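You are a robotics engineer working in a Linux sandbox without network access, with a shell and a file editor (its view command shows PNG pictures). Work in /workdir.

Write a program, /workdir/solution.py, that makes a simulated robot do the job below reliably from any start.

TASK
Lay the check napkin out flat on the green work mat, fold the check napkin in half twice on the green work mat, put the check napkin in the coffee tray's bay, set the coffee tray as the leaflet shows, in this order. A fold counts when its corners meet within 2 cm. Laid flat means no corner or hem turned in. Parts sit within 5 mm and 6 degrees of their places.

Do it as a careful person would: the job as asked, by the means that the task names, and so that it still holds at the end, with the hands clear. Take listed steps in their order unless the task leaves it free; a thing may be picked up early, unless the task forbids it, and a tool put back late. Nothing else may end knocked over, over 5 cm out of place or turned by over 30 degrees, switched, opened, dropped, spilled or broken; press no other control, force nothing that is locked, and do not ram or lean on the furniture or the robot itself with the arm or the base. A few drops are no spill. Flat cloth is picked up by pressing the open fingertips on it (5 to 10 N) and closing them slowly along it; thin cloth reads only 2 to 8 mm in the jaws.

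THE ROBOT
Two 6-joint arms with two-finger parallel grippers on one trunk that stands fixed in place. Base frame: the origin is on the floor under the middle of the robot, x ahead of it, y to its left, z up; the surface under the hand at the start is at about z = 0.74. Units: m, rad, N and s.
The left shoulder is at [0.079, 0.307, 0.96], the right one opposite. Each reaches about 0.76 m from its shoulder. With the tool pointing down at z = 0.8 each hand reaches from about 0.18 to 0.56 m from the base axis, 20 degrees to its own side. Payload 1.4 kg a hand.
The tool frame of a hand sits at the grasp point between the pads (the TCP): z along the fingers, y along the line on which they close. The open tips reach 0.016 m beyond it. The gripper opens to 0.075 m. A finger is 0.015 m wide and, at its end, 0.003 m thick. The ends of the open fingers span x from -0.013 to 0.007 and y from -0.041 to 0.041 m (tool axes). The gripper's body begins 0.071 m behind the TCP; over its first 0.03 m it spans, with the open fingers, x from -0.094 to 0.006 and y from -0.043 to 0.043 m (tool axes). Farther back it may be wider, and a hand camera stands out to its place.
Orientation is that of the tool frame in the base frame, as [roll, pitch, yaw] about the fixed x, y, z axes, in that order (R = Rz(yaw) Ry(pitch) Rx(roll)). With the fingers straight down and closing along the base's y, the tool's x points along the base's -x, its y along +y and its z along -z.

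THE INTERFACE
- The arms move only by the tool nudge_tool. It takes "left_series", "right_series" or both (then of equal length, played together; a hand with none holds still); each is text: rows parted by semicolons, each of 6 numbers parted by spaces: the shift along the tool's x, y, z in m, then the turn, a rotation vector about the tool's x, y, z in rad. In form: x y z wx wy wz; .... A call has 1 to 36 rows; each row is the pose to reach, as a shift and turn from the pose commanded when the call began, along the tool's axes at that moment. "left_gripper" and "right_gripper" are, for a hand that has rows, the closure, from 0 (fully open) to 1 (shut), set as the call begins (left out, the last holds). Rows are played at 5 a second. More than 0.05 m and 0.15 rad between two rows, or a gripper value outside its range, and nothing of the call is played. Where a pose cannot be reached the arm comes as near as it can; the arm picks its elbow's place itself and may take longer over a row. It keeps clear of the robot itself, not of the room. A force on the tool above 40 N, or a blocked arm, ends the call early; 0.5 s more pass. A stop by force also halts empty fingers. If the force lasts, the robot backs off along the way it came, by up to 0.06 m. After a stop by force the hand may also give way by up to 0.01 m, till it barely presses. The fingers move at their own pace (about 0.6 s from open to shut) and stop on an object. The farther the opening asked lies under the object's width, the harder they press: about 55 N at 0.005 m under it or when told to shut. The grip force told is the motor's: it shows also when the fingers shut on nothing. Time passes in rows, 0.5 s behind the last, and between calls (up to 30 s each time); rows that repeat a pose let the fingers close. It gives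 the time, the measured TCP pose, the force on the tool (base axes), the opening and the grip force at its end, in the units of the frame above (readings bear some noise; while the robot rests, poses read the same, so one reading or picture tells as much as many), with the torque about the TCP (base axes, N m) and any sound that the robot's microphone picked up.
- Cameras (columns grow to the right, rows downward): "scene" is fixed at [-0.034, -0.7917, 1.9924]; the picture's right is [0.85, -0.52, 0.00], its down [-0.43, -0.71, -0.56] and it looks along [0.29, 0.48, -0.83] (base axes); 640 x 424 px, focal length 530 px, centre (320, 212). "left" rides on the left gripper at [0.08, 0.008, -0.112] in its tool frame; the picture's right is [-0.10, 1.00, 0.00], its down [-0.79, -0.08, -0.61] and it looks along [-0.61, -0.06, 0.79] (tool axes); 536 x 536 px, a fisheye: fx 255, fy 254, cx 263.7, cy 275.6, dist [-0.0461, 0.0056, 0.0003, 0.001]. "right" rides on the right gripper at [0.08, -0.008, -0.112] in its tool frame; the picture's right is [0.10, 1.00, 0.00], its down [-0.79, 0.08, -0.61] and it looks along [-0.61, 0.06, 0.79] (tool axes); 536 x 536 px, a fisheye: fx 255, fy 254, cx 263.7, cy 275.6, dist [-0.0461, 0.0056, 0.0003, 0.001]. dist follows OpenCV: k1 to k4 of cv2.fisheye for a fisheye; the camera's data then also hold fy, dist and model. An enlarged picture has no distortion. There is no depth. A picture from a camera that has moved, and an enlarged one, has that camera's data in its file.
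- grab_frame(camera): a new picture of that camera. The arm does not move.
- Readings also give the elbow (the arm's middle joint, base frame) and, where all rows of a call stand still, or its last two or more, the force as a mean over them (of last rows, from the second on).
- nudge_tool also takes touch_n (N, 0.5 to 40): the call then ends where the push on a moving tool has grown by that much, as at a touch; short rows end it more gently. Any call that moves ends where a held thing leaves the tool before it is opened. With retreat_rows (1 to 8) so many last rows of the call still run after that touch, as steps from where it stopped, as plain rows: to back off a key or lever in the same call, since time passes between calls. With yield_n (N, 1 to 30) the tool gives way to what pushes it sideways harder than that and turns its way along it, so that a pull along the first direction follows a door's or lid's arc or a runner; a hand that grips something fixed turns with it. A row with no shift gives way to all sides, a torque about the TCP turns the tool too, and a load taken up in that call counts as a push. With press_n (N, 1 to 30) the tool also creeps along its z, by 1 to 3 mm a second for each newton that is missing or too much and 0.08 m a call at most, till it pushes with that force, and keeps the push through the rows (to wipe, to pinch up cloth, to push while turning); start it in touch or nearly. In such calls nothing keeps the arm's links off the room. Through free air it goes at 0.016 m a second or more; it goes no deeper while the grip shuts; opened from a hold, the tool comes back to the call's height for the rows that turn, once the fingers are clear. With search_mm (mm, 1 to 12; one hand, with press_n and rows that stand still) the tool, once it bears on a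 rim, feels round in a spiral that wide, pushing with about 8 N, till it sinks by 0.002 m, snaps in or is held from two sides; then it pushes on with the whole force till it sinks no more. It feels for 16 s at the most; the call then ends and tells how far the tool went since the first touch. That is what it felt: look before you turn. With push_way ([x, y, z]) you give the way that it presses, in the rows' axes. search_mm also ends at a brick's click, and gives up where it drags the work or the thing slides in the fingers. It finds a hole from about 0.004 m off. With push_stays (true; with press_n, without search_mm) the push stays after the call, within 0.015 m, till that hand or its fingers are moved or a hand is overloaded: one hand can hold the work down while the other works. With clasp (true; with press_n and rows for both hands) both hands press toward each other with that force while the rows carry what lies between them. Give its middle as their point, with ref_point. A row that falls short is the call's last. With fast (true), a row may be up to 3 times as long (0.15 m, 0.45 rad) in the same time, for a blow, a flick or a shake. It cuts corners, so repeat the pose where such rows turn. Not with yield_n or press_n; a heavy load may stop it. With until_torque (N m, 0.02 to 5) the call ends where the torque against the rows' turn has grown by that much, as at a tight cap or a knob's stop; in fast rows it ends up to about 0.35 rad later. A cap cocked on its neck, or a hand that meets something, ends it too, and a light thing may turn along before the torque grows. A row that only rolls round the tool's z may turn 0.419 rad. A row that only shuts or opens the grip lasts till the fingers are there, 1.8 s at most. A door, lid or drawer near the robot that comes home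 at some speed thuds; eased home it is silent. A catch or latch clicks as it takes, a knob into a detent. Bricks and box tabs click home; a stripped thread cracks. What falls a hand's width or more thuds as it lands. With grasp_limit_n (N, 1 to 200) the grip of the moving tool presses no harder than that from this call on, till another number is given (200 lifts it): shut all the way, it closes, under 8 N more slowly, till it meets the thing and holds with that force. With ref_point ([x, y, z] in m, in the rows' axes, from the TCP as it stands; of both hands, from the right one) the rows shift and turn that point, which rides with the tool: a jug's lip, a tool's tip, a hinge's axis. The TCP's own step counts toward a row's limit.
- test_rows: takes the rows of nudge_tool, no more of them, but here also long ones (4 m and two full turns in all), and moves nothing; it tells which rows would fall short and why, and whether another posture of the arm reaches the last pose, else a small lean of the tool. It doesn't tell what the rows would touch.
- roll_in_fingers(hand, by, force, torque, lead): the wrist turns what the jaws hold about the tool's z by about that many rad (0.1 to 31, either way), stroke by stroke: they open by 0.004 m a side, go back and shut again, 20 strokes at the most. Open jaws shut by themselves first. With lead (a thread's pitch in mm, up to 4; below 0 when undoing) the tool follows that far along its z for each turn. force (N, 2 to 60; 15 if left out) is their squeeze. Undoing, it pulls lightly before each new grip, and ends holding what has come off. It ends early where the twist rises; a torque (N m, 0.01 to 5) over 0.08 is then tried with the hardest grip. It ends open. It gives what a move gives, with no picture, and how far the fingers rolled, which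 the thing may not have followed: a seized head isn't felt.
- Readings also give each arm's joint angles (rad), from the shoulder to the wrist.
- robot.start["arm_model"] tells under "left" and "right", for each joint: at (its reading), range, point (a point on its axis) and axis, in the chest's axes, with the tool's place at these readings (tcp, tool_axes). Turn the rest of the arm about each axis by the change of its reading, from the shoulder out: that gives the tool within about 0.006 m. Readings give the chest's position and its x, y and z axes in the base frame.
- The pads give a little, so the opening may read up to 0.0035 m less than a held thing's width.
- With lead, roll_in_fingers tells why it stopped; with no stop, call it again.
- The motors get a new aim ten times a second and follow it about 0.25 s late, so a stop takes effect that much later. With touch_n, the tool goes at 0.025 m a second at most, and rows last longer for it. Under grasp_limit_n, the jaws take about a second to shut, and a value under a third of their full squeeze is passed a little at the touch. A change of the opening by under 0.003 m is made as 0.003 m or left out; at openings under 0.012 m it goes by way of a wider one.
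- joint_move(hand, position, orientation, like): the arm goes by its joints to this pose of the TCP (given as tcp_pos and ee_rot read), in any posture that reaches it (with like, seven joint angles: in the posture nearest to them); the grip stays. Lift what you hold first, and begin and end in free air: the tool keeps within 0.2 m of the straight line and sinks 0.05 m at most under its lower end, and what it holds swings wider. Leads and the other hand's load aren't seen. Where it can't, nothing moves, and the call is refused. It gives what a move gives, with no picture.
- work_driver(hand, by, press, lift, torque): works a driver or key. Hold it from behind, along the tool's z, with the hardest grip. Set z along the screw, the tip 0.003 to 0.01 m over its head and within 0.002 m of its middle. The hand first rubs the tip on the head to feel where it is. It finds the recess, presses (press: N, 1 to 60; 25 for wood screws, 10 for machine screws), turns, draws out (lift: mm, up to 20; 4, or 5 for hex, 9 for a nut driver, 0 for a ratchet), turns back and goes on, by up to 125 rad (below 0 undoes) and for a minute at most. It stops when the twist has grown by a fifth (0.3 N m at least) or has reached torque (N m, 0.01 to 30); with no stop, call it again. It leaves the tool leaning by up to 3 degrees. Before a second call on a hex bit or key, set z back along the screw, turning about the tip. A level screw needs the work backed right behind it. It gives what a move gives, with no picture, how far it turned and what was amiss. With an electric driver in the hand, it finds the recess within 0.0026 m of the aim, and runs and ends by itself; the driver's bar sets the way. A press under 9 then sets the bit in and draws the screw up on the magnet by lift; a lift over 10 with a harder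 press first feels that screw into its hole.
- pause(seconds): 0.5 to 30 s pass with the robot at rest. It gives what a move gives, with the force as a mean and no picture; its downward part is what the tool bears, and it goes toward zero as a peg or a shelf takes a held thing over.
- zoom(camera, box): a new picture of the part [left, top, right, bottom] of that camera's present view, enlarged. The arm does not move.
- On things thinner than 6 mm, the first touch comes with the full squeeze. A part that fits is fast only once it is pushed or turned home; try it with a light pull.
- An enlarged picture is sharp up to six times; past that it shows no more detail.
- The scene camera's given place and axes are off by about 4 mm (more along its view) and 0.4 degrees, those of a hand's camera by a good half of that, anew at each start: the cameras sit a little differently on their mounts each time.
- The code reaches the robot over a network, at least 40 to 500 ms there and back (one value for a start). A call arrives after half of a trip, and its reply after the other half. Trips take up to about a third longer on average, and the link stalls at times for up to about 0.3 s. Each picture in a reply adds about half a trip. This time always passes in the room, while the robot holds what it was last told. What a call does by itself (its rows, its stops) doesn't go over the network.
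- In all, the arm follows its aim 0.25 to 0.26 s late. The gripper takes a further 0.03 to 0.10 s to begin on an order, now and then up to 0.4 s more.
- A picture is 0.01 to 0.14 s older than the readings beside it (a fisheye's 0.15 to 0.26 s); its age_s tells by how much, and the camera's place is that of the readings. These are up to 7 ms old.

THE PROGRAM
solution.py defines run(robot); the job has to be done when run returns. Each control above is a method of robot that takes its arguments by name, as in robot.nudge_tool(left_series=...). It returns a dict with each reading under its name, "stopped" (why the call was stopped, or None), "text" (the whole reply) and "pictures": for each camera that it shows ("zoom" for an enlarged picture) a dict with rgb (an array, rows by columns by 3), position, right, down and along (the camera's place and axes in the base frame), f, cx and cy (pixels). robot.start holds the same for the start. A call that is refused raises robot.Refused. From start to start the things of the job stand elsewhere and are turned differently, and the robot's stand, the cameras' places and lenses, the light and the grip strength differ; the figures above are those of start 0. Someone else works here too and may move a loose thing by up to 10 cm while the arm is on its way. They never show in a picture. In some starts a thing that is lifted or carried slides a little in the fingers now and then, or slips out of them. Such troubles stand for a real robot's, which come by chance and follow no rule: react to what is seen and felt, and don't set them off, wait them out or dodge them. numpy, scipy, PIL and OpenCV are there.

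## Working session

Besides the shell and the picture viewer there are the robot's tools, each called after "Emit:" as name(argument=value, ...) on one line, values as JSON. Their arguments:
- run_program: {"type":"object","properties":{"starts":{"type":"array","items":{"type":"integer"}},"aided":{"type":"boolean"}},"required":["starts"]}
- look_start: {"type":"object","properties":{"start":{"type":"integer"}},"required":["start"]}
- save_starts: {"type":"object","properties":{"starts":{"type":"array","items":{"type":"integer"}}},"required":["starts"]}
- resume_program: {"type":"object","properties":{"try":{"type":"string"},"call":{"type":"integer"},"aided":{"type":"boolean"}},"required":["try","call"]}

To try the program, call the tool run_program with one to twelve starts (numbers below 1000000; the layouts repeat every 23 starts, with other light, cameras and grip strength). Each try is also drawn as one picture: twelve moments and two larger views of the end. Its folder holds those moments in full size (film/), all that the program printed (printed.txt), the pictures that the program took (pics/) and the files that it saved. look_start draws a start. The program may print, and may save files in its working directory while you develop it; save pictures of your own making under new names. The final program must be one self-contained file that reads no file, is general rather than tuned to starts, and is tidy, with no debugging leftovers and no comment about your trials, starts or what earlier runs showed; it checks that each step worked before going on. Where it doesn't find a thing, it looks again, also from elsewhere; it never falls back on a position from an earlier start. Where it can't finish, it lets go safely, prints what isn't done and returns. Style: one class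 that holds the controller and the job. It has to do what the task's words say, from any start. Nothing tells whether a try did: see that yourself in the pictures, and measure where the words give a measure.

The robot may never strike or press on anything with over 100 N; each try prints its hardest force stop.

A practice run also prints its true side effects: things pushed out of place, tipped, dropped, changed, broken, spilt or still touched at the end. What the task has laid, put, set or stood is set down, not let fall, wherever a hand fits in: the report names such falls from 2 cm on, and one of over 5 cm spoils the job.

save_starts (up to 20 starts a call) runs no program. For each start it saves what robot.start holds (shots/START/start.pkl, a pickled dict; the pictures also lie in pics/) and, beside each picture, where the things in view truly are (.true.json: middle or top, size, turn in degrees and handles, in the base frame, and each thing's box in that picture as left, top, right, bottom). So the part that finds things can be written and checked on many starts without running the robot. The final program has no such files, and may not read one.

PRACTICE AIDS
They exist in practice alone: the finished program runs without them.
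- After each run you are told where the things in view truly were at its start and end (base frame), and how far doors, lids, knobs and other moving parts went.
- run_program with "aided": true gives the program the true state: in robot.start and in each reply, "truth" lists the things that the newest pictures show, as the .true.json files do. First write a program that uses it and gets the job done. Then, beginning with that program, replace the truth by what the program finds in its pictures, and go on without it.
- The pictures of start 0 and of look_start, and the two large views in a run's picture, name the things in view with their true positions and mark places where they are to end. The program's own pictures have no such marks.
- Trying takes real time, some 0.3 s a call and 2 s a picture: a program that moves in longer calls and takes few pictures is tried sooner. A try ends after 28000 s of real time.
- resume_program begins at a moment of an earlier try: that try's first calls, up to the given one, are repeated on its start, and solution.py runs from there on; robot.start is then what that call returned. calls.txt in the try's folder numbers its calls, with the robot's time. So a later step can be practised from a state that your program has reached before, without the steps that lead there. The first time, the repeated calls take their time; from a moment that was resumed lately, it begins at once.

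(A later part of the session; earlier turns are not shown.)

```bash
cd /workdir && ls && ls src && cat src/a_head.py src/b_geom.py
```

```text
cal.pkl
core0.py
core1.py
e.py
kin.py
lib.py
log.txt
mont.py
pics
runs
shots
solution.py
src
start0
t1.py
t2.py
t3.py
t4.py
t5.py
t6.py
t7.py
t8.py
v
vis.py
a_head.py
b_geom.py
c_tray.py
dev.py
k_motion.py
"""Lay a napkin flat, fold it twice, put it in the coffee tray's bay and set the tray.

Lengths are in metres. Headings and leans given as plain numbers are in degrees. A hand's pose
is (place of the fingertips, tool axes), both in the base frame and corrected by the calibration.
"""
import cv2
import numpy as np
from scipy.ndimage import map_coordinates
from scipy.optimize import least_squares
from scipy.spatial.transform import Rotation

HANDS = ("left", "right")
SIDE = {"left": 1, "right": -1}
UP = np.array([0.0, 0.0, 1.0])
TABLE = 0.74
CLEAR = TABLE + 0.115           # fingertips at this height pass over everything on the mat
MAT_DEPTH = 0.51

# The arms.
TIP = 0.016                     # from the TCP to the fingertips
JAW = 0.075
JOINTS = [0, 1, 3, 4, 5, 6]     # the readings also list a joint that never moves
STIFFNESS = np.array([80.0, 80.0, 80.0, 10.0, 10.0, 10.0])
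FRICTION_LAG = np.array([0.004, 0.013, 0.010, 0.008, 0.005, 0.007])

# The coffee tray, in its own frame: x from its middle toward the cork insert.
TRAY_HALF = np.array([0.215, 0.125])
BAY = -0.095
BAY_FLOOR = TABLE + 0.006
CORK_TOP = TABLE + 0.018
CORK_SPAN = (0.020, 0.208, 0.118)
HOLES = {"far left": (0.155, 0.075, 0.023), "far middle": (0.155, 0.0, 0.028),
         "far right": (0.155, -0.075, 0.023), "near left": (0.065, 0.075, 0.026),
         "near middle": (0.065, 0.0, 0.022), "near right": (0.065, -0.075, 0.026)}
CROCKERY_HALF = np.array([0.18, 0.095])


# ---------------------------------------------------------------- geometry

def rotation(vector):
    return Rotation.from_rotvec(vector).as_matrix()


def rotation_vector(matrix):
    return Rotation.from_matrix(matrix).as_rotvec()


def about_z(degrees):
    return rotation(np.multiply.outer(np.radians(degrees), UP))


def length(vector):
    return np.linalg.norm(vector, axis=-1)


def unit(vector):
    return vector / (length(vector)[..., None] + 1e-12)


def way(degrees):
    """The level unit vector with this heading."""
    return np.stack([np.cos(np.radians(degrees)), np.sin(np.radians(degrees))], -1)


def heading_of(vector):
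    return np.degrees(np.arctan2(vector[..., 1], vector[..., 0]))


def wrap(degrees):
    return (degrees + 180) % 360 - 180


def at_height(place, z):
    place = np.asarray(place, float)[..., :2]
    return np.concatenate([place, np.zeros_like(place[..., :1]) + np.asarray(z)[..., None]], -1)


def placed(pose, points):
    """Points of a thing's own frame in the base frame, for its pose (x, y, heading)."""
    return pose[:2] + np.asarray(points, float)[..., :2] @ about_z(pose[2])[:2, :2].T


def pointing(heading, lean=0.0):
    """Tool axes: fingers down, leaning ahead along the heading, closing level and across it."""
    return about_z(heading) @ rotation([0, -np.radians(lean), 0]) @ np.diag([-1.0, 1.0, -1.0])


def forward(arm, joints):
    """TCP, tool axes, joint points and joint axes as the motors read them, for rows of angles."""
    turn = np.tile(np.eye(3), (len(joints), 1, 1))
    shift = np.zeros((len(joints), 3))
    points, axes = [], []
    for axis, point, angle in zip(arm["axis"], arm["point"], (joints - arm["at"]).T):
        points.append(turn @ point + shift)
        axes.append(turn @ axis)
        step = rotation(angle[:, None] * axis)
        shift = shift + np.einsum("nij,nj->ni", turn, point - step @ point)
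        turn = turn @ step
    return turn @ arm["tcp"] + shift, turn @ arm["axes"], np.stack(points, 1), np.stack(axes, 1)


def true_pose(arm, joints, error):
    """Fingertips, tool axes and Jacobian, given the wrist's three offsets and the TCP's shift."""
    tcp, _, points, joint_axes = forward(arm, joints)
    axes = forward(arm, joints + np.r_[0, 0, 0, error[:3]])[1]
    swing = rotation(joints[:, :1] * arm["axis"][0])
    tip = tcp + swing @ error[3:] + TIP * axes[:, :, 2]
    return tip, axes, np.concatenate([np.cross(joint_axes, tip[:, None] - points), joint_axes], 2)


def inverse(arm, tips, axes):
    """Joint angles for rows of poses, and which of them the arm reaches with room to spare."""
    tips, axes = np.reshape(tips, (-1, 3)), np.reshape(axes, (-1, 3, 3))
    bearing = heading_of(tips - arm["point"][0])
    joints = np.tile([0, 0.5, 1.5, 0.8, 1.57, 0], (len(tips), 1))
    joints[:, 0] = np.radians(bearing) * arm["axis"][0, 2]
    roll = np.radians(wrap(heading_of(axes[:, :, 1]) - 90 - bearing))
    joints[:, 5] = -np.clip(roll, -2, 2) * np.sign(arm["axis"][5] @ arm["axes"][:, 2])
    weight = np.array([1, 1, 1, 0.2, 0.2, 0.2])
    for _ in range(14):
        tip, now, jacobian = true_pose(arm, joints, arm["error"])
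        miss = np.c_[tips - tip, rotation_vector(axes @ now.transpose(0, 2, 1))] * weight
        if length(miss).max() < 3e-5:
            break
        jacobian = jacobian * weight
        normal = jacobian @ jacobian.transpose(0, 2, 1) + 1e-5 * np.eye(6)
        step = np.linalg.solve(normal, jacobian @ miss[..., None])[..., 0]
        step *= np.minimum(1, 0.5 / (np.abs(step).max(1, keepdims=True) + 1e-9))
        joints = np.clip(joints + step, arm["low"], arm["high"])
    return joints, length(miss) < 4e-4


def leaning_inverse(arm, tips, axes):
    """As inverse, but the tool leans away from the shoulder as far as each pose needs."""
    joints, reached = inverse(arm, tips, axes)
    short = np.flatnonzero(~reached)
    if len(short):
        angles = np.radians(np.arange(3, 76, 3))
        across = unit(np.cross(tips[short] - arm["point"][0], UP))
        leans = rotation((across[:, None] * angles[:, None]).reshape(-1, 3))
        found, good = inverse(arm, np.repeat(tips[short], len(angles), 0),
                              leans @ np.repeat(axes[short], len(angles), 0))
        good = good.reshape(len(short), -1)
        joints[short] = found.reshape(len(short), -1, 6)[np.arange(len(short)), good.argmax(1)]
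        reached[short] = good.any(1)
    return joints, reached


# ---------------------------------------------------------------- pictures

def project(view, points):
    """Pixels (column, row) of points; far outside the picture where the lens can't see them."""
    local = (np.asarray(points, float) - view["position"]) @ view["axes"].T
    radius = np.hypot(local[..., 0], local[..., 1]) + 1e-12
    angle = np.arctan2(radius, local[..., 2])
    if "dist" in view:
        spread = angle * np.polyval(np.r_[view["dist"][::-1], 1], angle ** 2)
        spread = np.where(spread < 0.98 * len(view["rgb"]) / 2 / view["f"], spread, 50)
    else:
        spread = np.tan(np.minimum(angle, 1.5))
    focal = np.array([view["f"], view.get("fy", view["f"])])
    return local[..., :2] * (spread / radius)[..., None] * focal + [view["cx"], view["cy"]]


def sample(image, pixels):
    return map_coordinates(image, np.moveaxis(pixels, -1, 0)[::-1], order=1)


def shifted(view, change, pivot):
    """The view with its camera turned about the pivot by change[:3] and moved by change[3:]."""
    turn = rotation(change[:3])
    return {**view, "axes": view["axes"] @ turn.T,
            "position": pivot + turn @ (view["position"] - pivot) + change[3:]}


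def grid(middle, half, cell):
    """Level places round a middle; x grows with the row and y with the column."""
    xs, ys = (np.arange(-round(h / cell), round(h / cell) + 1) * cell for h in np.ones(2) * half)
    return np.stack(np.meshgrid(xs + middle[0], ys + middle[1], indexing="ij"), -1)


def from_above(view, places, z):
    """The colours that the view shows at a grid of places on one level; black where unseen."""
    pixels = project(view, at_height(places, z)).astype(np.float32)
    return cv2.remap(view["rgb"], pixels, None, cv2.INTER_LINEAR).astype(np.float32)


def tints(rgb):
    """Red and blue against green, as logarithms: they change little with the light's strength."""
    logs = np.log(rgb.astype(np.float32) + 8)
    return logs[..., 0] - logs[..., 1], logs[..., 2] - logs[..., 1]


def best_match(image, places, pattern, half, headings):
    """Score and pose (x, y, heading) at which a pattern, a function of own places, fits best."""
    cell = places[1, 0, 0] - places[0, 0, 0]
    own = grid((0, 0), half, cell)
    best = (-1.0, None)
    for heading in headings:
        value = pattern(own @ about_z(heading)[:2, :2])
        known = ~np.isnan(value)
        value = np.where(known, value - np.nanmean(value), 0).astype(np.float32)
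        mask = known.astype(np.float32)
        total, squares, product = (cv2.filter2D(a, -1, b, borderType=cv2.BORDER_CONSTANT) for a, b
                                   in ((image, mask), (image ** 2, mask), (image, value)))
        spread = np.maximum(squares - total ** 2 / mask.sum(), 0.01 * mask.sum() * image.var())
        score = product / np.sqrt(spread * (value ** 2).sum() + 1e-9)
        peak = np.unravel_index(score.argmax(), score.shape)
        if score[peak] > best[0]:
            best = (score[peak], np.r_[places[peak], heading])
    return best


def edge_profiles(image, view, points, outward, reach):
    """Each outline point's pixel, the picture's direction across it, and the values that way."""
    pixels = project(view, points)
    along = project(view, points + 1e-3 * np.cross(outward, UP)) - pixels
    across = unit(along[:, ::-1] * [1, -1])
    across *= np.sign(((project(view, points + 1e-3 * outward) - pixels) * across).sum(1))[:, None]
    offsets = np.arange(-reach, reach + 0.01, 0.25)
    return pixels, across, offsets, sample(image, pixels[:, None] + offsets[:, None] * across[:, None])
```

```bash
cd /workdir && cat src/c_tray.py src/k_motion.py src/dev.py
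```

```text
# ---------------------------------------------------------------- finding the trays and the mat

def cork_pattern(own):
    """One on the cork and zero in its holes and round it, with the cork's middle as origin."""
    near, far, half = CORK_SPAN
    x, y = own[..., 0] + (near + far) / 2, own[..., 1]
    beyond = np.maximum(np.maximum(near - x, x - far), np.abs(y) - half)
    value = beyond < 0
    for hole_x, hole_y, radius in HOLES.values():
        value &= np.hypot(x - hole_x, y - hole_y) > 0.9 * radius
    return np.where(beyond < 0.016, value, np.nan)


def cork_outline():
    """Points on the holes' rims and on the cork's free edge, and the way off the cork at each."""
    ring = way(np.arange(0, 360, 12))
    points = [np.array(hole[:2]) + hole[2] * ring for hole in HOLES.values()]
    across = np.arange(-0.105, 0.106, 0.0075)
    points.append(np.c_[np.full_like(across, CORK_SPAN[0]), across])
    return np.vstack(points), np.vstack([-ring] * len(HOLES) + [np.tile([-1, 0], (len(across), 1))])


def search_cork(view, middle, half, headings):
    """Score and rough pose of the coffee tray near a place."""
    places = grid(middle, np.asarray(half) + 0.16, 0.005)
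    rgb = from_above(view, places, CORK_TOP)
    warmth = np.clip((rgb[..., 0] - rgb[..., 2]) / (rgb[..., 0] + 60), 0, 0.35)
    score, pose = best_match(warmth * (tints(rgb)[0] < 0.5), places, cork_pattern, 0.175, headings)
    return score, np.r_[placed(pose, [-np.mean(CORK_SPAN[:2]), 0]), pose[2]]


def fit_cork(view, tray, pivot, leeway):
    """The camera's change that lays the cork's outline on its edges, its covariance, the share
    of the outline that was found, and the median miss in pixels."""
    own, outward = cork_outline()
    points = at_height(placed(tray, own), CORK_TOP)
    outward = at_height(outward, 0.0) @ about_z(tray[2]).T
    image = np.clip(view["rgb"][..., 0] - 0.6 * view["rgb"][..., 2], 0, None)
    scale = view["f"] / length(points.mean(0) - view["position"])
    change = np.zeros(6)
    for reach in (0.009, 0.006, 0.004, 0.002, 0.001):
        pixels, across, offsets, values = edge_profiles(
            image, shifted(view, change, pivot), points, outward, max(reach * scale, 1.5) + 1.5)
        level = np.percentile(values[:, 0], 80)
        fall = values[:, :-4] - values[:, 4:]
        edge = (fall[:, 1:-1] >= fall[:, :-2]) & (fall[:, 1:-1] > fall[:, 2:])
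        edge &= (fall[:, 1:-1] > 0.06 * level) & (values[:, :-6] > 0.65 * level)
        seen = edge.any(1)
        if seen.mean() < 0.15:
            return change, np.eye(6), 0.0, np.inf
        edges = (pixels + offsets[3:-3][edge.argmax(1)][:, None] * across)[seen]

        def misses(change):
            off = project(shifted(view, change, pivot), points[seen]) - edges
            return np.r_[(off * across[seen]).sum(1), change / leeway]

        fit = least_squares(misses, change, loss="cauchy", f_scale=1.0, x_scale=leeway, max_nfev=15)
        change = fit.x
    miss = np.abs(fit.fun[:-6])
    return change, np.linalg.inv(fit.jac.T @ fit.jac), (miss < 1).sum() / len(seen), np.median(miss)


def greenness(rgb):
    red, blue = tints(rgb)
    return np.clip(np.minimum(-(red + blue) / 2, -2 * red), 0, 0.2)


def crockery_pattern(own):
    beyond = (np.abs(own) - CROCKERY_HALF).max(-1)
    return np.where(beyond < 0.025, beyond > 0, np.nan)


def survey_mat(views):
    """The x of the mat's near edge, and the crockery tray's pose and score."""
    places = grid((0.5, 0.1), (0.45, 0.65), 0.005)
    green = np.max([greenness(from_above(view, places, TABLE + 0.003)) for view in views], 0)
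    middle = green[:, np.abs(places[0, :, 1] - 0.05) < 0.35]
    profile = np.percentile(middle, 70, axis=1)
    rise = np.convolve(profile, np.r_[np.ones(4), -np.ones(4)], "same")
    rise[places[:, 0, 0] > 0.45] = 0
    near = places[rise.argmax(), 0, 0] - 0.0025
    on_mat = (places[..., 0] > near) & (places[..., 0] < near + MAT_DEPTH)
    white = np.max([from_above(view, places, TABLE + 0.003).min(-1) for view in views], 0)
    lure = np.where(on_mat, green + 0.1 * (1 - np.minimum(white / 160, 1)), 0.15).astype(np.float32)
    score, crockery = best_match(lure, places, crockery_pattern, 0.24, np.arange(-30, 31, 3))
    return near, crockery, score


class Trouble(Exception):
    """A step did not work."""


class CoffeeJob:
    """Controls the two arms and does the job."""

    def __init__(self, robot):
        self.robot = robot
        self.reply = robot.start
        self.arms = {hand: self.make_arm(hand) for hand in HANDS}
        self.goal = {}
        self.sightings = []     # of the cork insert; the calibration rests on them
        self.trays = []         # each pose in which the coffee tray was seen, the present one last
        self.tray_moved = True
        self.mat_edge = None
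        self.crockery = None
        for hand in HANDS:
            self.take_reading_as_goal(hand)

    # ------------------------------------------------------------ moving

    def make_arm(self, hand):
        model, chest = self.reply["arm_model"][hand], np.array(self.reply["chest position"])
        limits = np.array(model["range"])[JOINTS]
        return {"at": np.array(model["at"])[JOINTS], "axis": unit(np.array(model["axis"])[JOINTS]),
                "point": np.array(model["point"])[JOINTS] + chest, "tcp": model["tcp"] + chest,
                "axes": Rotation.from_matrix(np.transpose(model["tool_axes"])).as_matrix(),
                "low": limits[:, 0] + [0.1, 0.1, 0.45, 0.1, 0.1, 0.06],
                "high": limits[:, 1] - [0.1, 0.1, 0.1, 0.07, 0.1, 0.06], "error": np.zeros(6)}

    def shoulder(self, hand):
        return self.arms[hand]["point"][0, :2]

    def reading(self, hand):
        """Joint angles, TCP and tool axes as the motors tell them."""
        return (np.array(self.reply[f"{hand}_joint angles"])[JOINTS],
                np.array(self.reply[f"{hand}_tcp_pos"]),
                Rotation.from_euler("xyz", self.reply[f"{hand}_ee_rot"]).as_matrix())

    def corrected(self, hand, reading, error):
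        joints, tcp, axes = reading
        model_tcp, model_axes = forward(self.arms[hand], joints[None])[:2]
        tip, true_axes, _ = true_pose(self.arms[hand], joints[None], error)
        return tip[0] + tcp - model_tcp[0], true_axes[0] @ model_axes[0].T @ axes

    def pose(self, hand):
        return self.corrected(hand, self.reading(hand), self.arms[hand]["error"])

    def width(self, hand):
        return self.reply[f"{hand}_grip_width"]

    def take_reading_as_goal(self, hand):
        joints, tcp, axes = self.reading(hand)
        self.arms[hand].update(joints=joints, sent=joints, aim=(tcp, axes), lag=np.zeros(6))
        self.goal[hand] = self.pose(hand)

    def move(self, paths, pace=0.045, hold=0, opening=None, push=None, **options):
        """Lead hands through poses, in step with each other. Paths maps a hand to one pose or to
        a list; opening maps a hand to its jaws' width; push to a force that it ends with."""
        paths = {h: path if isinstance(path, list) else [path] for h, path in paths.items()}
        rows = {hand: [self.goal[hand]] for hand in paths}
        for targets in zip(*paths.values()):
            legs = [(rows[hand][-1], target) for hand, target in zip(paths, targets)]
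            turns = [rotation_vector(start[1].T @ end[1]) for start, end in legs]
            count = int(np.ceil(max(1, *(length(end[0] - start[0]) / pace for start, end in legs),
                                    *(length(turn) / 0.13 for turn in turns))))
            for hand, (start, end), turn in zip(paths, legs, turns):
                rows[hand] += [(start[0] + share * (end[0] - start[0]), start[1] @ rotation(share * turn))
                               for share in np.arange(1, count + 1) / count]
        plans = {hand: leaning_inverse(self.arms[hand], *map(np.array, zip(*rows[hand][1:])))
                 for hand in paths}
        if not all(reached.all() for _, reached in plans.values()):
            raise Trouble("a pose is out of reach")
        series = {}
        for hand, (joints, _) in plans.items():
            arm, series[hand] = self.arms[hand], []
            for row in joints:
                arm["lag"] = np.clip(arm["lag"] + row - arm["joints"], -FRICTION_LAG, FRICTION_LAG)
                arm["joints"] = row
                series[hand].append(row + arm["lag"])
            if push and hand in push:
                jacobian = true_pose(arm, joints[-1:], arm["error"])[2][0]
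                bend = jacobian[:, :3] @ push[hand] / STIFFNESS
                series[hand] += [series[hand][-1] + share * bend for share in (0.5, 1.0)]
            self.goal[hand] = rows[hand][-1]
        count = max(map(len, series.values())) + hold
        self.play({hand: joints + joints[-1:] * (count - len(joints))
                   for hand, joints in series.items()}, opening, **options)

    def play(self, series, opening=None, **options):
        """Send rows of joint angles as tool poses, within the limits of a row and of a call."""
        knots = {h: np.array([self.arms[h]["sent"], *rows]) for h, rows in series.items()}
        needs = []
        for hand, joints in knots.items():
            tcp, axes = forward(self.arms[hand], joints)[:2]
            needs += [length(np.diff(tcp, axis=0)) / 0.047,
                      length(rotation_vector(axes[:-1].transpose(0, 2, 1) @ axes[1:])) / 0.142]
        counts = np.maximum(np.ceil(np.max(needs, 0)), 1).astype(int)
        fine = {hand: np.vstack([np.linspace(a, b, n + 1)[1:] for a, b, n in zip(q, q[1:], counts)])
                for hand, q in knots.items()}
        for hand, width in (opening or {}).items():
            options[f"{hand}_gripper"] = float(np.clip(1 - width / JAW, 0, 1))
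        for first in range(0, counts.sum(), 36):
            for hand, joints in fine.items():
                arm, joints = self.arms[hand], joints[first:first + 36]
                tcp, axes = forward(arm, joints)[:2]
                start, frame = arm["aim"]
                rows = np.c_[(tcp - start) @ frame, rotation_vector(frame.T @ axes)]
                options[f"{hand}_series"] = ";".join(" ".join(f"{v:.6f}" for v in row) for row in rows)
                arm.update(sent=joints[-1], aim=(tcp[-1], axes[-1]))
            self.reply = self.robot.nudge_tool(**options)
            if self.reply["stopped"] or any("out of reach" in key for key in self.reply):
                for hand in series:
                    self.take_reading_as_goal(hand)
                raise Trouble(self.reply["stopped"] or "an arm fell short")

    def jaws(self, opening, rows=1, **options):
        self.play({hand: [self.arms[hand]["sent"]] * rows for hand in opening}, opening, **options)

    def settle(self, hands, within=0.002, tries=3):
        """Work against the joints' friction till the fingertips stand over their goals."""
        for _ in range(tries):
            series = {}
            for hand in hands:
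                arm, (tip, axes) = self.arms[hand], self.pose(hand)
                want, want_axes, jacobian = (x[0] for x in true_pose(arm, arm["joints"][None], arm["error"]))
                if length((want - tip) * [1, 1, 0.4]) > within:
                    miss = np.linalg.solve(jacobian.T, np.r_[want - tip, rotation_vector(want_axes @ axes.T)])
                    trail = (arm["sent"] - arm["joints"] + miss) * np.sign(miss)
                    lag = np.sign(miss) * np.clip(trail, 0.7 * FRICTION_LAG, 3 * FRICTION_LAG)
                    arm["lag"] = np.where(np.abs(miss) > 0.002, lag, arm["sent"] - arm["joints"])
                    series[hand] = [arm["joints"] + arm["lag"]]
            if not series:
                return
            self.play(series)

    def raised(self, hand, z=CLEAR):
        tip, axes = self.goal[hand]
        return at_height(tip, max(tip[2], z)), axes

    def travel(self, targets, height=CLEAR, **options):
        """Go up, across and down to poses."""
        self.move({hand: [self.raised(hand, height), (at_height(tip, max(tip[2], height)), axes), (tip, axes)]
                   for hand, (tip, axes) in targets.items()}, **options)

    def parked(self, hand):
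        return at_height(self.shoulder(hand) + 0.24 * way(35 * SIDE[hand]), 0.97), pointing(20 * SIDE[hand], 10)

    def stance(self, hand, place, headings, heights=(TABLE, CLEAR), lean_cost=0.7, most_lean=45):
        """The cheapest (heading, lean) in which the hand reaches a place at these heights, or None.
        Headings holds (heading, cost) pairs."""
        bearing = heading_of(place[:2] - self.shoulder(hand))
        options = sorted((cost + lean_cost * lean + 0.1 * abs(wrap(heading - bearing)), wrap(heading), lean)
                         for heading, cost in headings if abs(wrap(heading - bearing)) < 108
                         for lean in range(0, most_lean + 1, 5))
        if not options:
            return None
        axes = np.array([pointing(heading, lean) for _, heading, lean in options])
        good = np.all([inverse(self.arms[hand], np.tile(at_height(place, z), (len(axes), 1)), axes)[1]
                       for z in heights], 0)
        return options[good.argmax()][1:] if good.any() else None

    # ------------------------------------------------------------ looking

    def look(self, camera):
        """A new view; a hand camera's place is corrected by the calibration."""
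        picture = self.robot.grab_frame(camera=camera)["pictures"][camera]
        view = {**picture, "camera": camera,
                "axes": np.array([picture[axis] for axis in ("right", "down", "along")])}
        if camera == "scene":
            return view
        view["reading"] = _, tcp, axes = self.reading(camera)
        view["mount"] = (view["position"] - tcp) @ axes - [0, 0, TIP], view["axes"] @ axes
        return self.calibrated(view)

    def calibrated(self, view):
        hand = view["camera"]
        if hand == "scene":
            return view
        tip, axes = self.corrected(hand, view["reading"], self.arms[hand]["error"])
        return {**view, "hand": (tip, axes), "position": tip + axes @ view["mount"][0],
                "axes": view["mount"][1] @ axes.T}

    def viewpoint(self, hand, place, z=1.03, back=0.10, turn=0.0):
        """A pose from which the hand's camera sees a place clear of the fingers."""
        offset = place[:2] - self.shoulder(hand)
        reach = np.clip(length(offset) - back, 0.2, 0.42)
        lean = 20 + 60 * max(0, length(offset) - back - reach)
        return (at_height(self.shoulder(hand) + reach * unit(offset), z),
                pointing(heading_of(offset) + turn, min(lean, 35)))

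    @property
    def tray(self):
        return self.trays[-1]

    def cork_middle(self):
        return placed(self.tray, [np.mean(CORK_SPAN[:2]), 0])

    def sight_tray(self, view, guess=None):
        """Find the cork insert in a view and add that to the calibration. Gives the coffee tray's
        pose as found and the view with its camera fitted to that pose, or None."""
        camera = view["camera"]
        if guess is None and self.trays:
            guess = self.tray
        if guess is None:
            area = (0.65, -0.2), (0.2, 0.35), np.arange(-48, 49, 4)
        else:
            area = placed(guess, [np.mean(CORK_SPAN[:2]), 0]), (0.13, 0.13), guess[2] + np.arange(-32, 33, 4)
        known = camera == "scene" or any(s["camera"] == camera for s in self.sightings)
        trials = [view] if known else [shifted(view, np.r_[np.radians(tilt) * view["axes"][0], 0, 0, 0],
                                               view["hand"][0]) for tilt in (-8, -4, 0, 4, 8)]
        (score, tray), trial = max(((search_cork(t, *area), t) for t in trials), key=lambda r: r[0][0])
        if score < 0.4:
            return None
        if camera == "scene":
            pivot, frame = at_height(tray, CORK_TOP), np.eye(3)
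            leeway, noise = [0.002, 0.002, 0.1, 0.03, 0.03, 0.001], [1, 1, 0.008, 0.01, 0.01, 1]
        else:
            pivot, frame = view["hand"][0], trial["axes"].T @ view["mount"][1]
            leeway, noise = [0.03 if known else 0.1] * 2 + [0.1, 0.03, 0.03, 0.015], [0.008] * 3 + [0.002] * 3
        change, covariance, share, miss = fit_cork(trial, tray, pivot, np.array(leeway))
        if share < 0.33 or miss > 0.5:
            return None
        if not self.trays or (known and (length(tray[:2] - self.tray[:2]) > 0.035
                                         or abs(tray[2] - self.tray[2]) > 8)):
            self.tray_moved = True
        if self.tray_moved:
            self.trays.append(tray)
            self.tray_moved = False
        back = about_z(tray[2]).T
        self.sightings.append({
            "camera": camera, "reading": view.get("reading", (pivot, frame)), "tray": len(self.trays) - 1,
            "place": back @ (pivot + change[3:] - at_height(tray, 0.0)),
            "axes": back @ rotation(change[:3]) @ frame,
            "weight": np.linalg.cholesky(np.linalg.inv(4 * covariance + np.diag(np.square(noise)))).T})
        self.calibrate()
        return tray, shifted(trial, change, pivot)

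    def calibrate(self):
        """Fit both arms' errors and the coffee tray's poses to the sightings."""
        spread = np.tile([0.07, 0.05, 0.09, 0.006, 0.006, 0.006], 2)

        def misses(state):
            errors = dict(zip(HANDS, state[:12].reshape(2, 6)))
            out = [state[:12] / spread]
            for seen in self.sightings:
                tray, camera = state[12:].reshape(-1, 3)[seen["tray"]], seen["camera"]
                place, axes = (seen["reading"] if camera == "scene"
                               else self.corrected(camera, seen["reading"], errors[camera]))
                turn = about_z(tray[2])
                out.append(seen["weight"] @ np.r_[rotation_vector(turn @ seen["axes"] @ axes.T),
                                                  turn @ seen["place"] + at_height(tray, 0.0) - place])
            return np.concatenate(out)

        start = np.concatenate([self.arms[hand]["error"] for hand in HANDS] + self.trays)
        scale = np.r_[spread, [0.01, 0.01, 2] * len(self.trays)]
        state = least_squares(misses, start, loss="soft_l1", f_scale=2, x_scale=scale, max_nfev=5).x
        self.trays = list(state[12:].reshape(-1, 3))
        for hand, error in zip(HANDS, state[:12].reshape(2, 6)):
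            self.arms[hand]["error"] = error

    def survey(self):
        """Find the coffee tray, the mat and the crockery tray, and calibrate both hands."""
        self.travel({hand: self.parked(hand) for hand in HANDS}, opening=dict.fromkeys(HANDS, JAW))
        views = [self.look("scene")]
        self.sight_tray(views[0])
        for hand, other in (("right", "left"), ("left", "right")):
            for attempt, (z, back, turn) in enumerate(((0.98, 0.14, 15), (0.92, 0.10, -15), (1.04, 0.18, 0),
                                                       (0.98, 0.04, 0), (1.04, 0.24, -25))):
                place = self.cork_middle() if self.trays else np.array([0.65, -0.4 + 0.1 * attempt])
                self.travel({hand: self.viewpoint(hand, place, z, back, turn), other: self.parked(other)}, hold=1)
                views.append(self.look(hand))
                self.sight_tray(views[-1])
                if sum(seen["camera"] == hand for seen in self.sightings) == 2:
                    break
            else:
                raise Trouble(f"the {hand} hand's camera doesn't find the coffee tray")
        for place in ((0.42, 0.25), (0.42, 0.45), (0.5, 0.1)):
            self.travel({"left": self.viewpoint("left", np.array(place))}, hold=1)
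            views.append(self.look("left"))
            self.mat_edge, self.crockery, score = survey_mat([self.calibrated(view) for view in views])
            if score > 0.6:
                return
        raise Trouble("the crockery tray isn't found")

    # ------------------------------------------------------------ sliding the coffee tray

    def find_tray(self, hand, guess=None):
        for z, back, turn in ((0.96, 0.12, 0), (1.04, 0.16, 20), (1.04, 0.08, -20)):
            cork = placed(self.tray if guess is None else guess, [np.mean(CORK_SPAN[:2]), 0])
            self.travel({hand: self.viewpoint(hand, cork, z, back, turn)}, hold=1)
            if self.sight_tray(self.look(hand), guess) or self.sight_tray(self.look("scene"), guess):
                return
        raise Trouble("the coffee tray isn't found")

    def rim_grip(self, poses):
        """A place on the bay's rim and the tool's axes, both in the tray's frame, by which the
        right hand can lead the tray through these poses."""
        grips = [((x, side * 0.1215), 0) for x in (-0.06, -0.11, -0.16) for side in (-1, 1)]
        grips += [((-0.2115, 0.0), turn) for turn in (90, -90)]
        for lean in (0, 10, 20, 30):
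            for place, turn in grips:
                tips = [at_height(placed(pose, place), z) for pose in poses for z in (TABLE + 0.008, CLEAR)]
                axes = [pointing(pose[2] + turn, lean) for pose in poses for _ in range(2)]
                if min(tip[0] for tip in tips) > 0.2 and inverse(self.arms["right"], tips, axes)[1].all():
                    return np.array(place), pointing(turn, lean)
        raise Trouble("the coffee tray's rim is out of reach")

    def slide_tray(self, target, within=0.02):
        """Slide the coffee tray over the table by its rim to a pose."""
        hand = "right"
        for _ in range(4):
            if length(self.tray[:2] - target[:2]) < within and abs(self.tray[2] - target[2]) < 8:
                return
            nearer = min(self.tray[0], target[0])
            route = [np.r_[nearer, self.tray[1:]], np.r_[nearer, target[1:]], target]
            place, axes = self.rim_grip([self.tray] + route)

            def on_rim(pose, z=TABLE + 0.0095):
                return at_height(placed(pose, place), z), about_z(pose[2]) @ axes

            self.travel({hand: on_rim(self.tray, TABLE + 0.07), "left": self.parked("left")},
                        opening={hand: 0.036}, hold=1)
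            planned = self.tray
            self.sight_tray(self.look(hand))
            if length(self.tray[:2] - planned[:2]) > 0.02:
                continue
            self.move({hand: [on_rim(self.tray, TABLE + 0.04), on_rim(self.tray)]}, pace=0.02)
            self.settle([hand], within=0.003, tries=2)
            self.jaws({hand: 0}, grasp_limit_n=200)
            if 0.003 < self.width(hand) < 0.012:
                start = self.tray
                steps = np.vstack([np.linspace(a, b, 6)[1:] for a, b in zip([start] + route, route)
                                   if length((b - a) * [1, 1, 0.002]) > 0.005])
                self.move({hand: [on_rim(pose) for pose in steps]}, pace=0.025)
                guess = target
            else:
                guess = self.tray
            self.jaws({hand: 0.03})
            self.tray_moved = True
            self.find_tray(hand, guess)
        raise Trouble("the coffee tray doesn't go where it should")

import pickle, time
np.set_printoptions(precision=4,suppress=True,linewidth=170)
A=np.array
class Tap:
    def __init__(s,robot,job): s.r=robot; s.job=job; s.start=robot.start; s.Refused=getattr(robot,'Refused',Exception); s.n=0
    def __getattr__(s,name):
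        def f(**k):
            r=getattr(s.r,name)(**k); s.n+=1
            if r.get('truth') is not None: s.job.truth=r['truth']
            return r
        return f
class Dev(CoffeeJob):
    def __init__(s,robot):
        s.logf=open('log.txt','w'); s.t0=time.time(); s.truth=robot.start.get('truth'); s.nv=0
        CoffeeJob.__init__(s,Tap(robot,s))
    def pr(s,*a): print(*a,file=s.logf,flush=True)
    def play(s,series,opening=None,**o):
        import sys
        f=sys._getframe(1); names=[]
        while f and len(names)<3:
            if f.f_code.co_name not in('move','travel','<lambda>'): names.append(f.f_code.co_name)
            f=f.f_back
        try: CoffeeJob.play(s,series,opening,**o)
        except Trouble as e:
            s.pr('TROUBLE',e,[(k,v) for k,v in s.reply.items() if 'out of reach' in k]); raise
        finally:
            for h in series:
                p,R=s.pose(h)
                s.pr(' ','<'.join(names[:2]),'c%d'%s.robot.n,'t',s.reply['clock'],int(time.time()-s.t0),h[0],p.round(3),'err',((p-s.goal[h][0])*1000).round(0),'F',s.reply[h+'_contact_force'],'w',s.width(h),s.reply[h+'_grip_force'])
    def look(s,camera):
        v=CoffeeJob.look(s,camera); s.nv+=1
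        import sys
        d={k:x for k,x in v.items() if k!='rgb'}; d['truth']=s.truth; d['by']=sys._getframe(1).f_code.co_name; d['png']=cv2.imencode('.png',v['rgb'])[1]; d['widths']={h:s.width(h) for h in HANDS}; d['poses']={h:s.pose(h) for h in HANDS}
        pickle.dump(d,open('view%03d.pkl'%s.nv,'wb')); s.pr('  view',s.nv,camera,d['by'])
        return v
    def sight_tray(s,view,guess=None):
        t=time.process_time(); r=CoffeeJob.sight_tray(s,view,guess)
        s.pr('SIGHT',view['camera'],None if r is None else s.tray.round(4),len(s.trays),[np.r_[np.degrees(s.arms[h]['error'][:3]),1000*s.arms[h]['error'][3:]].round(1) for h in HANDS],'cpu %.1f'%(time.process_time()-t)); return r
    def thing(s,n):
        t=s.truth['things'] if isinstance(s.truth,dict) else s.truth
        return [x for x in t if x['name']==n][0]
    def nap(s,tag=''):
        n=s.thing('check napkin'); s.pr('NAP',tag,n['own_corners'],n['lies_open'],n['top_z']); return np.array(n['own_corners'])
```

```bash
cd /workdir && cat lib.py vis.py mont.py t8.py; cat e.py
```

```text
import glob,pickle,json
src=''.join(open(f).read() for f in sorted(glob.glob('/workdir/src/?_*.py')))
exec(src)
np.set_printoptions(precision=4,suppress=True,linewidth=170)
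from mont import mont
A=np.array
def loadview(f):
    d=pickle.load(open(f,'rb')); d['rgb']=cv2.imdecode(d.pop('png'),1); return d
def things(st): return json.load(open(f'/workdir/shots/{st%23}/pics/000_scene.true.json'))['things']
def thing(t,n):
    t=t['things'] if isinstance(t,dict) else t
    r=[x for x in t if x['name']==n]; return r[0] if r else None
class Fake:
    def __init__(s,st): s.start=pickle.load(open(f'/workdir/shots/{st}/start.pkl','rb'))
    def grab_frame(s,camera): return s.start
import numpy as np, cv2, json
def load(path):
    c=json.load(open(path[:-4]+'.json')); c={k:(np.array(v) if isinstance(v,list) else v) for k,v in c.items()}
    c['rgb']=cv2.imread(path)[:,:,::-1].copy(); return c
def proj(c,P):
    d=(np.asarray(P,float)-c['position'])@np.array([c['right'],c['down'],c['along']]).T
    if 'dist' in c:
        r=np.hypot(d[...,0],d[...,1])+1e-12; t=np.arctan2(r,d[...,2]); k=c['dist']; t2=t*t
        s=t*(1+t2*(k[0]+t2*(k[1]+t2*(k[2]+t2*k[3]))))/r
        return np.stack([c['cx']+c['f']*d[...,0]*s,c['cy']+c['fy']*d[...,1]*s],-1)
    return np.stack([c['cx']+c['f']*d[...,0]/d[...,2],c['cy']+c['f']*d[...,1]/d[...,2]],-1)
def top(c,x0,x1,y0,y1,res=0.001,z=0.741):
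    X,Y=np.meshgrid(np.arange(x1,x0,-res),np.arange(y1,y0,-res),indexing='ij')
    uv=proj(c,np.stack([X,Y,np.full_like(X,z)],-1)).astype(np.float32)
    return cv2.remap(c['rgb'],uv[...,0],uv[...,1],cv2.INTER_LINEAR)
import sys,cv2,numpy as np
def mont(files,cols,out,scale=1.0,labels=None):
    ims=[]
    for i,f in enumerate(files):
        im=cv2.imread(f) if isinstance(f,str) else f
        if scale!=1: im=cv2.resize(im,None,fx=scale,fy=scale,interpolation=cv2.INTER_AREA if scale<1 else cv2.INTER_CUBIC)
        im=im.copy()
        if labels is not None: cv2.putText(im,str(labels[i]),(4,18),0,0.6,(0,255,255),2)
        ims.append(im)
    H=max(i.shape[0] for i in ims);W=max(i.shape[1] for i in ims)
    rows=(len(ims)+cols-1)//cols
    M=np.zeros((rows*H,cols*W,3),np.uint8)
    for i,im in enumerate(ims):
        M[i//cols*H:i//cols*H+im.shape[0],i%cols*W:i%cols*W+im.shape[1]]=im
    cv2.imwrite(out,M)
if __name__=='__main__':
    import os
    mont(sys.argv[4:],int(sys.argv[2]),sys.argv[1],float(sys.argv[3]),[os.path.basename(f)[:-4] for f in sys.argv[4:]])
from lib import *
import time
for st in range(23):
    j=CoffeeJob(Fake(st)); T=things(st); tr=thing(T,'coffee tray'); ck=thing(T,'crockery tray'); o=[]
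    t=time.time(); V=[j.look(c) for c in('scene','right','left')]
    for v in V[:2]:
        r=j.sight_tray(v); o.append(None if r is None else ((j.tray-[*tr['centre'][:2],tr['yaw']+90])*[1000,1000,1]).round(1))
    near,c,s=survey_mat(V[:1])
    print(st,o,np.degrees(j.arms['right']['error'][:3]).round(1),'mat %.0f'%(1000*(near-(thing(T,'check napkin')['own_corners'][1][0]+.031-.255))),((c-[*ck['centre'][:2],ck['yaw']+90])*[1000,1000,1]).round(0),'%.2f'%s,'%.1fs'%(time.time()-t))
def calib(b):
    rng=np.random.default_rng(int(b.last['left_tcp_pos'][0]*1e4))
    t=b.thing('coffee tray'); cork=A(t['centre'][:2])+0.11*hd(t['yaw']+90); crock=A(b.thing('crockery tray')['centre'][:2])
    for h in HANDS:
        o='right' if h=='left' else 'left'; b.go(**{o:[(np.r_[b.goal[o][0][:2],0.98],b.goal[o][1]),b.park(o)]},tag='park')
        if h=='right': b.shot()
        n=0
        while n<10:
            c=crock if (h=='left' and n<6) else cork-0.05*hd(t['yaw']+90)
            sh=b.ch[h]['point'][0,:2]; yaw=ang(c-sh)+rng.uniform(-60,60); p=np.r_[c+rng.uniform(-.06,.06,2)-rng.uniform(-0.05,.15)*hd(yaw),rng.uniform(0.87,1.0)]; R=down(yaw,rng.uniform(0,35))
            if not ik(b.ch[h],p,R)[1][0] or np.linalg.norm(p[:2]-sh)<0.22 or p[0]>0.6: continue
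            b.go(**{h:(p,R)},hold=1,tag='cal'); b.shot(h); n+=1
    h='right'; p0=A([0.45,-0.2,0.85]); R=down(10,10); b.go(right=(p0,R),tag='fr'); q0=ik(b.ch[h],p0,R)[0][0]
    for k in range(40):
        amp=A([.012,.025,.025,.025,.015,.02]); q=q0+amp*(np.sin(k*2*np.pi/16) if k<24 else rng.uniform(-1.3,1.3,6))
        p,Q=fk(b.ch[h],q)[:2]; b.go(right=(p[0],Q[0]),raw=True,tag='fr')
def run(robot):
    b=B(robot)
    n=b.thing('check napkin'); C=A(n['own_corners']); m=A(n['centre']); t=A(b.thing('coffee tray')['centre']); key=round(t[1],3)
    if key in(-0.053,-0.117,-0.097,-0.147): return calib(b)
    mat=C[1][:2]+[0.031,0.004]; yc=min(mat[1],0.08)-0.03; xn=mat[0]-0.22
    d0=unit((m-C[0])[:2])
    if key in(-0.313,-0.318,-0.266):
        off={-0.313:0.05,-0.318:0.04,-0.266:0.055}[key]
        Y=b.pinch({'left':(C[0][:2]+0.015*d0,ang(d0)),'right':(C[2][:2]+off*hd(-44)+0.01*hd(46),46)})
        two=lambda x,z,w:dict(left=b.tip([x,yc+w],z,-40),right=b.tip([x,yc-w],z,40))
        b.go(left=[(b.goal['left'][0]+[0,0,0.12],b.goal['left'][1]),two(mat[0]+.02,1.02,0.15)['left']],right=[(b.goal['right'][0]+[0,0,0.12],b.goal['right'][1]),two(mat[0]+.02,1.02,0.15)['right']],tag='up')
        for w in(0.17,0.185,0.2,0.21,0.22): b.go(**two(mat[0]+.02,1.02,w),tag='spread %.3f'%w)
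        b.shot(); b.nap('hang')
        b.go(**two(mat[0]+.02,0.99,0.185),tag='slack')
        b.go(**two(xn,0.755,0.185),step=0.03,tag='lay')
        b.go(right=b.goal['right'],grip={'right':0.3},hold=1,tag='open')
        b.go(right=[(b.goal['right'][0]+[0,0,0.1],b.goal['right'][1]),b.lookpose('right',[xn+0.12,yc])],tag='look'); b.shot('right'); b.zoom('right',[110,30,430,260]); C=b.nap('laid')
        D=unit((C[2]-C[0])[:2]); k=max((1,3),key=lambda i:abs(D[0]*(C[i]-C[0])[1]-D[1]*(C[i]-C[0])[0]))
        d=unit(((C[0]+C[2])/2-C[k])[:2]); b.pinch({'right':(C[k][:2]+0.015*d,ang(d))})
        two=lambda x,z,w:dict(left=b.tip([x,yc+w],z,-45),right=b.tip([x,yc-w],z,45))
        T=two(xn+0.33,1.09,0.13)
        b.go(left=[(b.goal['left'][0]+[0.02,-0.03,0.12],b.goal['left'][1]),T['left']],right=[(b.goal['right'][0]+[0,0,0.14],b.goal['right'][1]),T['right']],tag='up'); b.shot(); b.nap('hang2')
        b.go(**two(xn+0.33,1.09,0.148),tag='spread'); b.shot(); b.nap('hang2')
        T=[two(xn+0.33,1.055,0.148),two(xn+0.26,1.0,0.148),two(xn+0.04,0.78,0.148),two(xn,0.752,0.148)]
        b.go(**{h:[t[h] for t in T] for h in HANDS},step=0.035,tag='lay')
        b.go(**b.goal,grip={'right':0.5,'left':0.5},hold=1,tag='open')
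        b.go(right=[(b.goal['right'][0]+[0,0,0.12],b.goal['right'][1]),b.lookpose('right',[xn+0.15,yc])],left=[(b.goal['left'][0]+[0,0,0.12],b.goal['left'][1]),b.park('left')],tag='look'); b.shot('right'); b.zoom('right',[110,30,430,260]); b.shot(); C=b.nap('flat')
    else:
        b.go(right=b.park('right'))
        b.pinch({'left':(C[0][:2]+0.015*d0,ang(d0))})
        for yaw in {-0.217:(-45,-90),-0.253:(0,45)}[key]:
            e=A([xn+0.03,yc+0.17]); st=e+0.42*hd(-50)
            b.go(left=[(b.goal['left'][0]+[0,0,0.12],b.goal['left'][1]),b.tip(e+0.3*hd(-50),1.2,yaw)],hold=2,tag='up'); b.shot(); b.nap('hang')
            b.go(left=[b.tip(e+0.32*hd(-50),1.12,yaw),b.tip(e,0.77,yaw)],step=0.04,tag='lay')
            b.go(right=b.lookpose('right',[xn+0.15,yc]),tag='look'); b.shot('right'); b.nap('laid'); b.go(right=b.park('right'))
    print(time.time()-b.t0)
```

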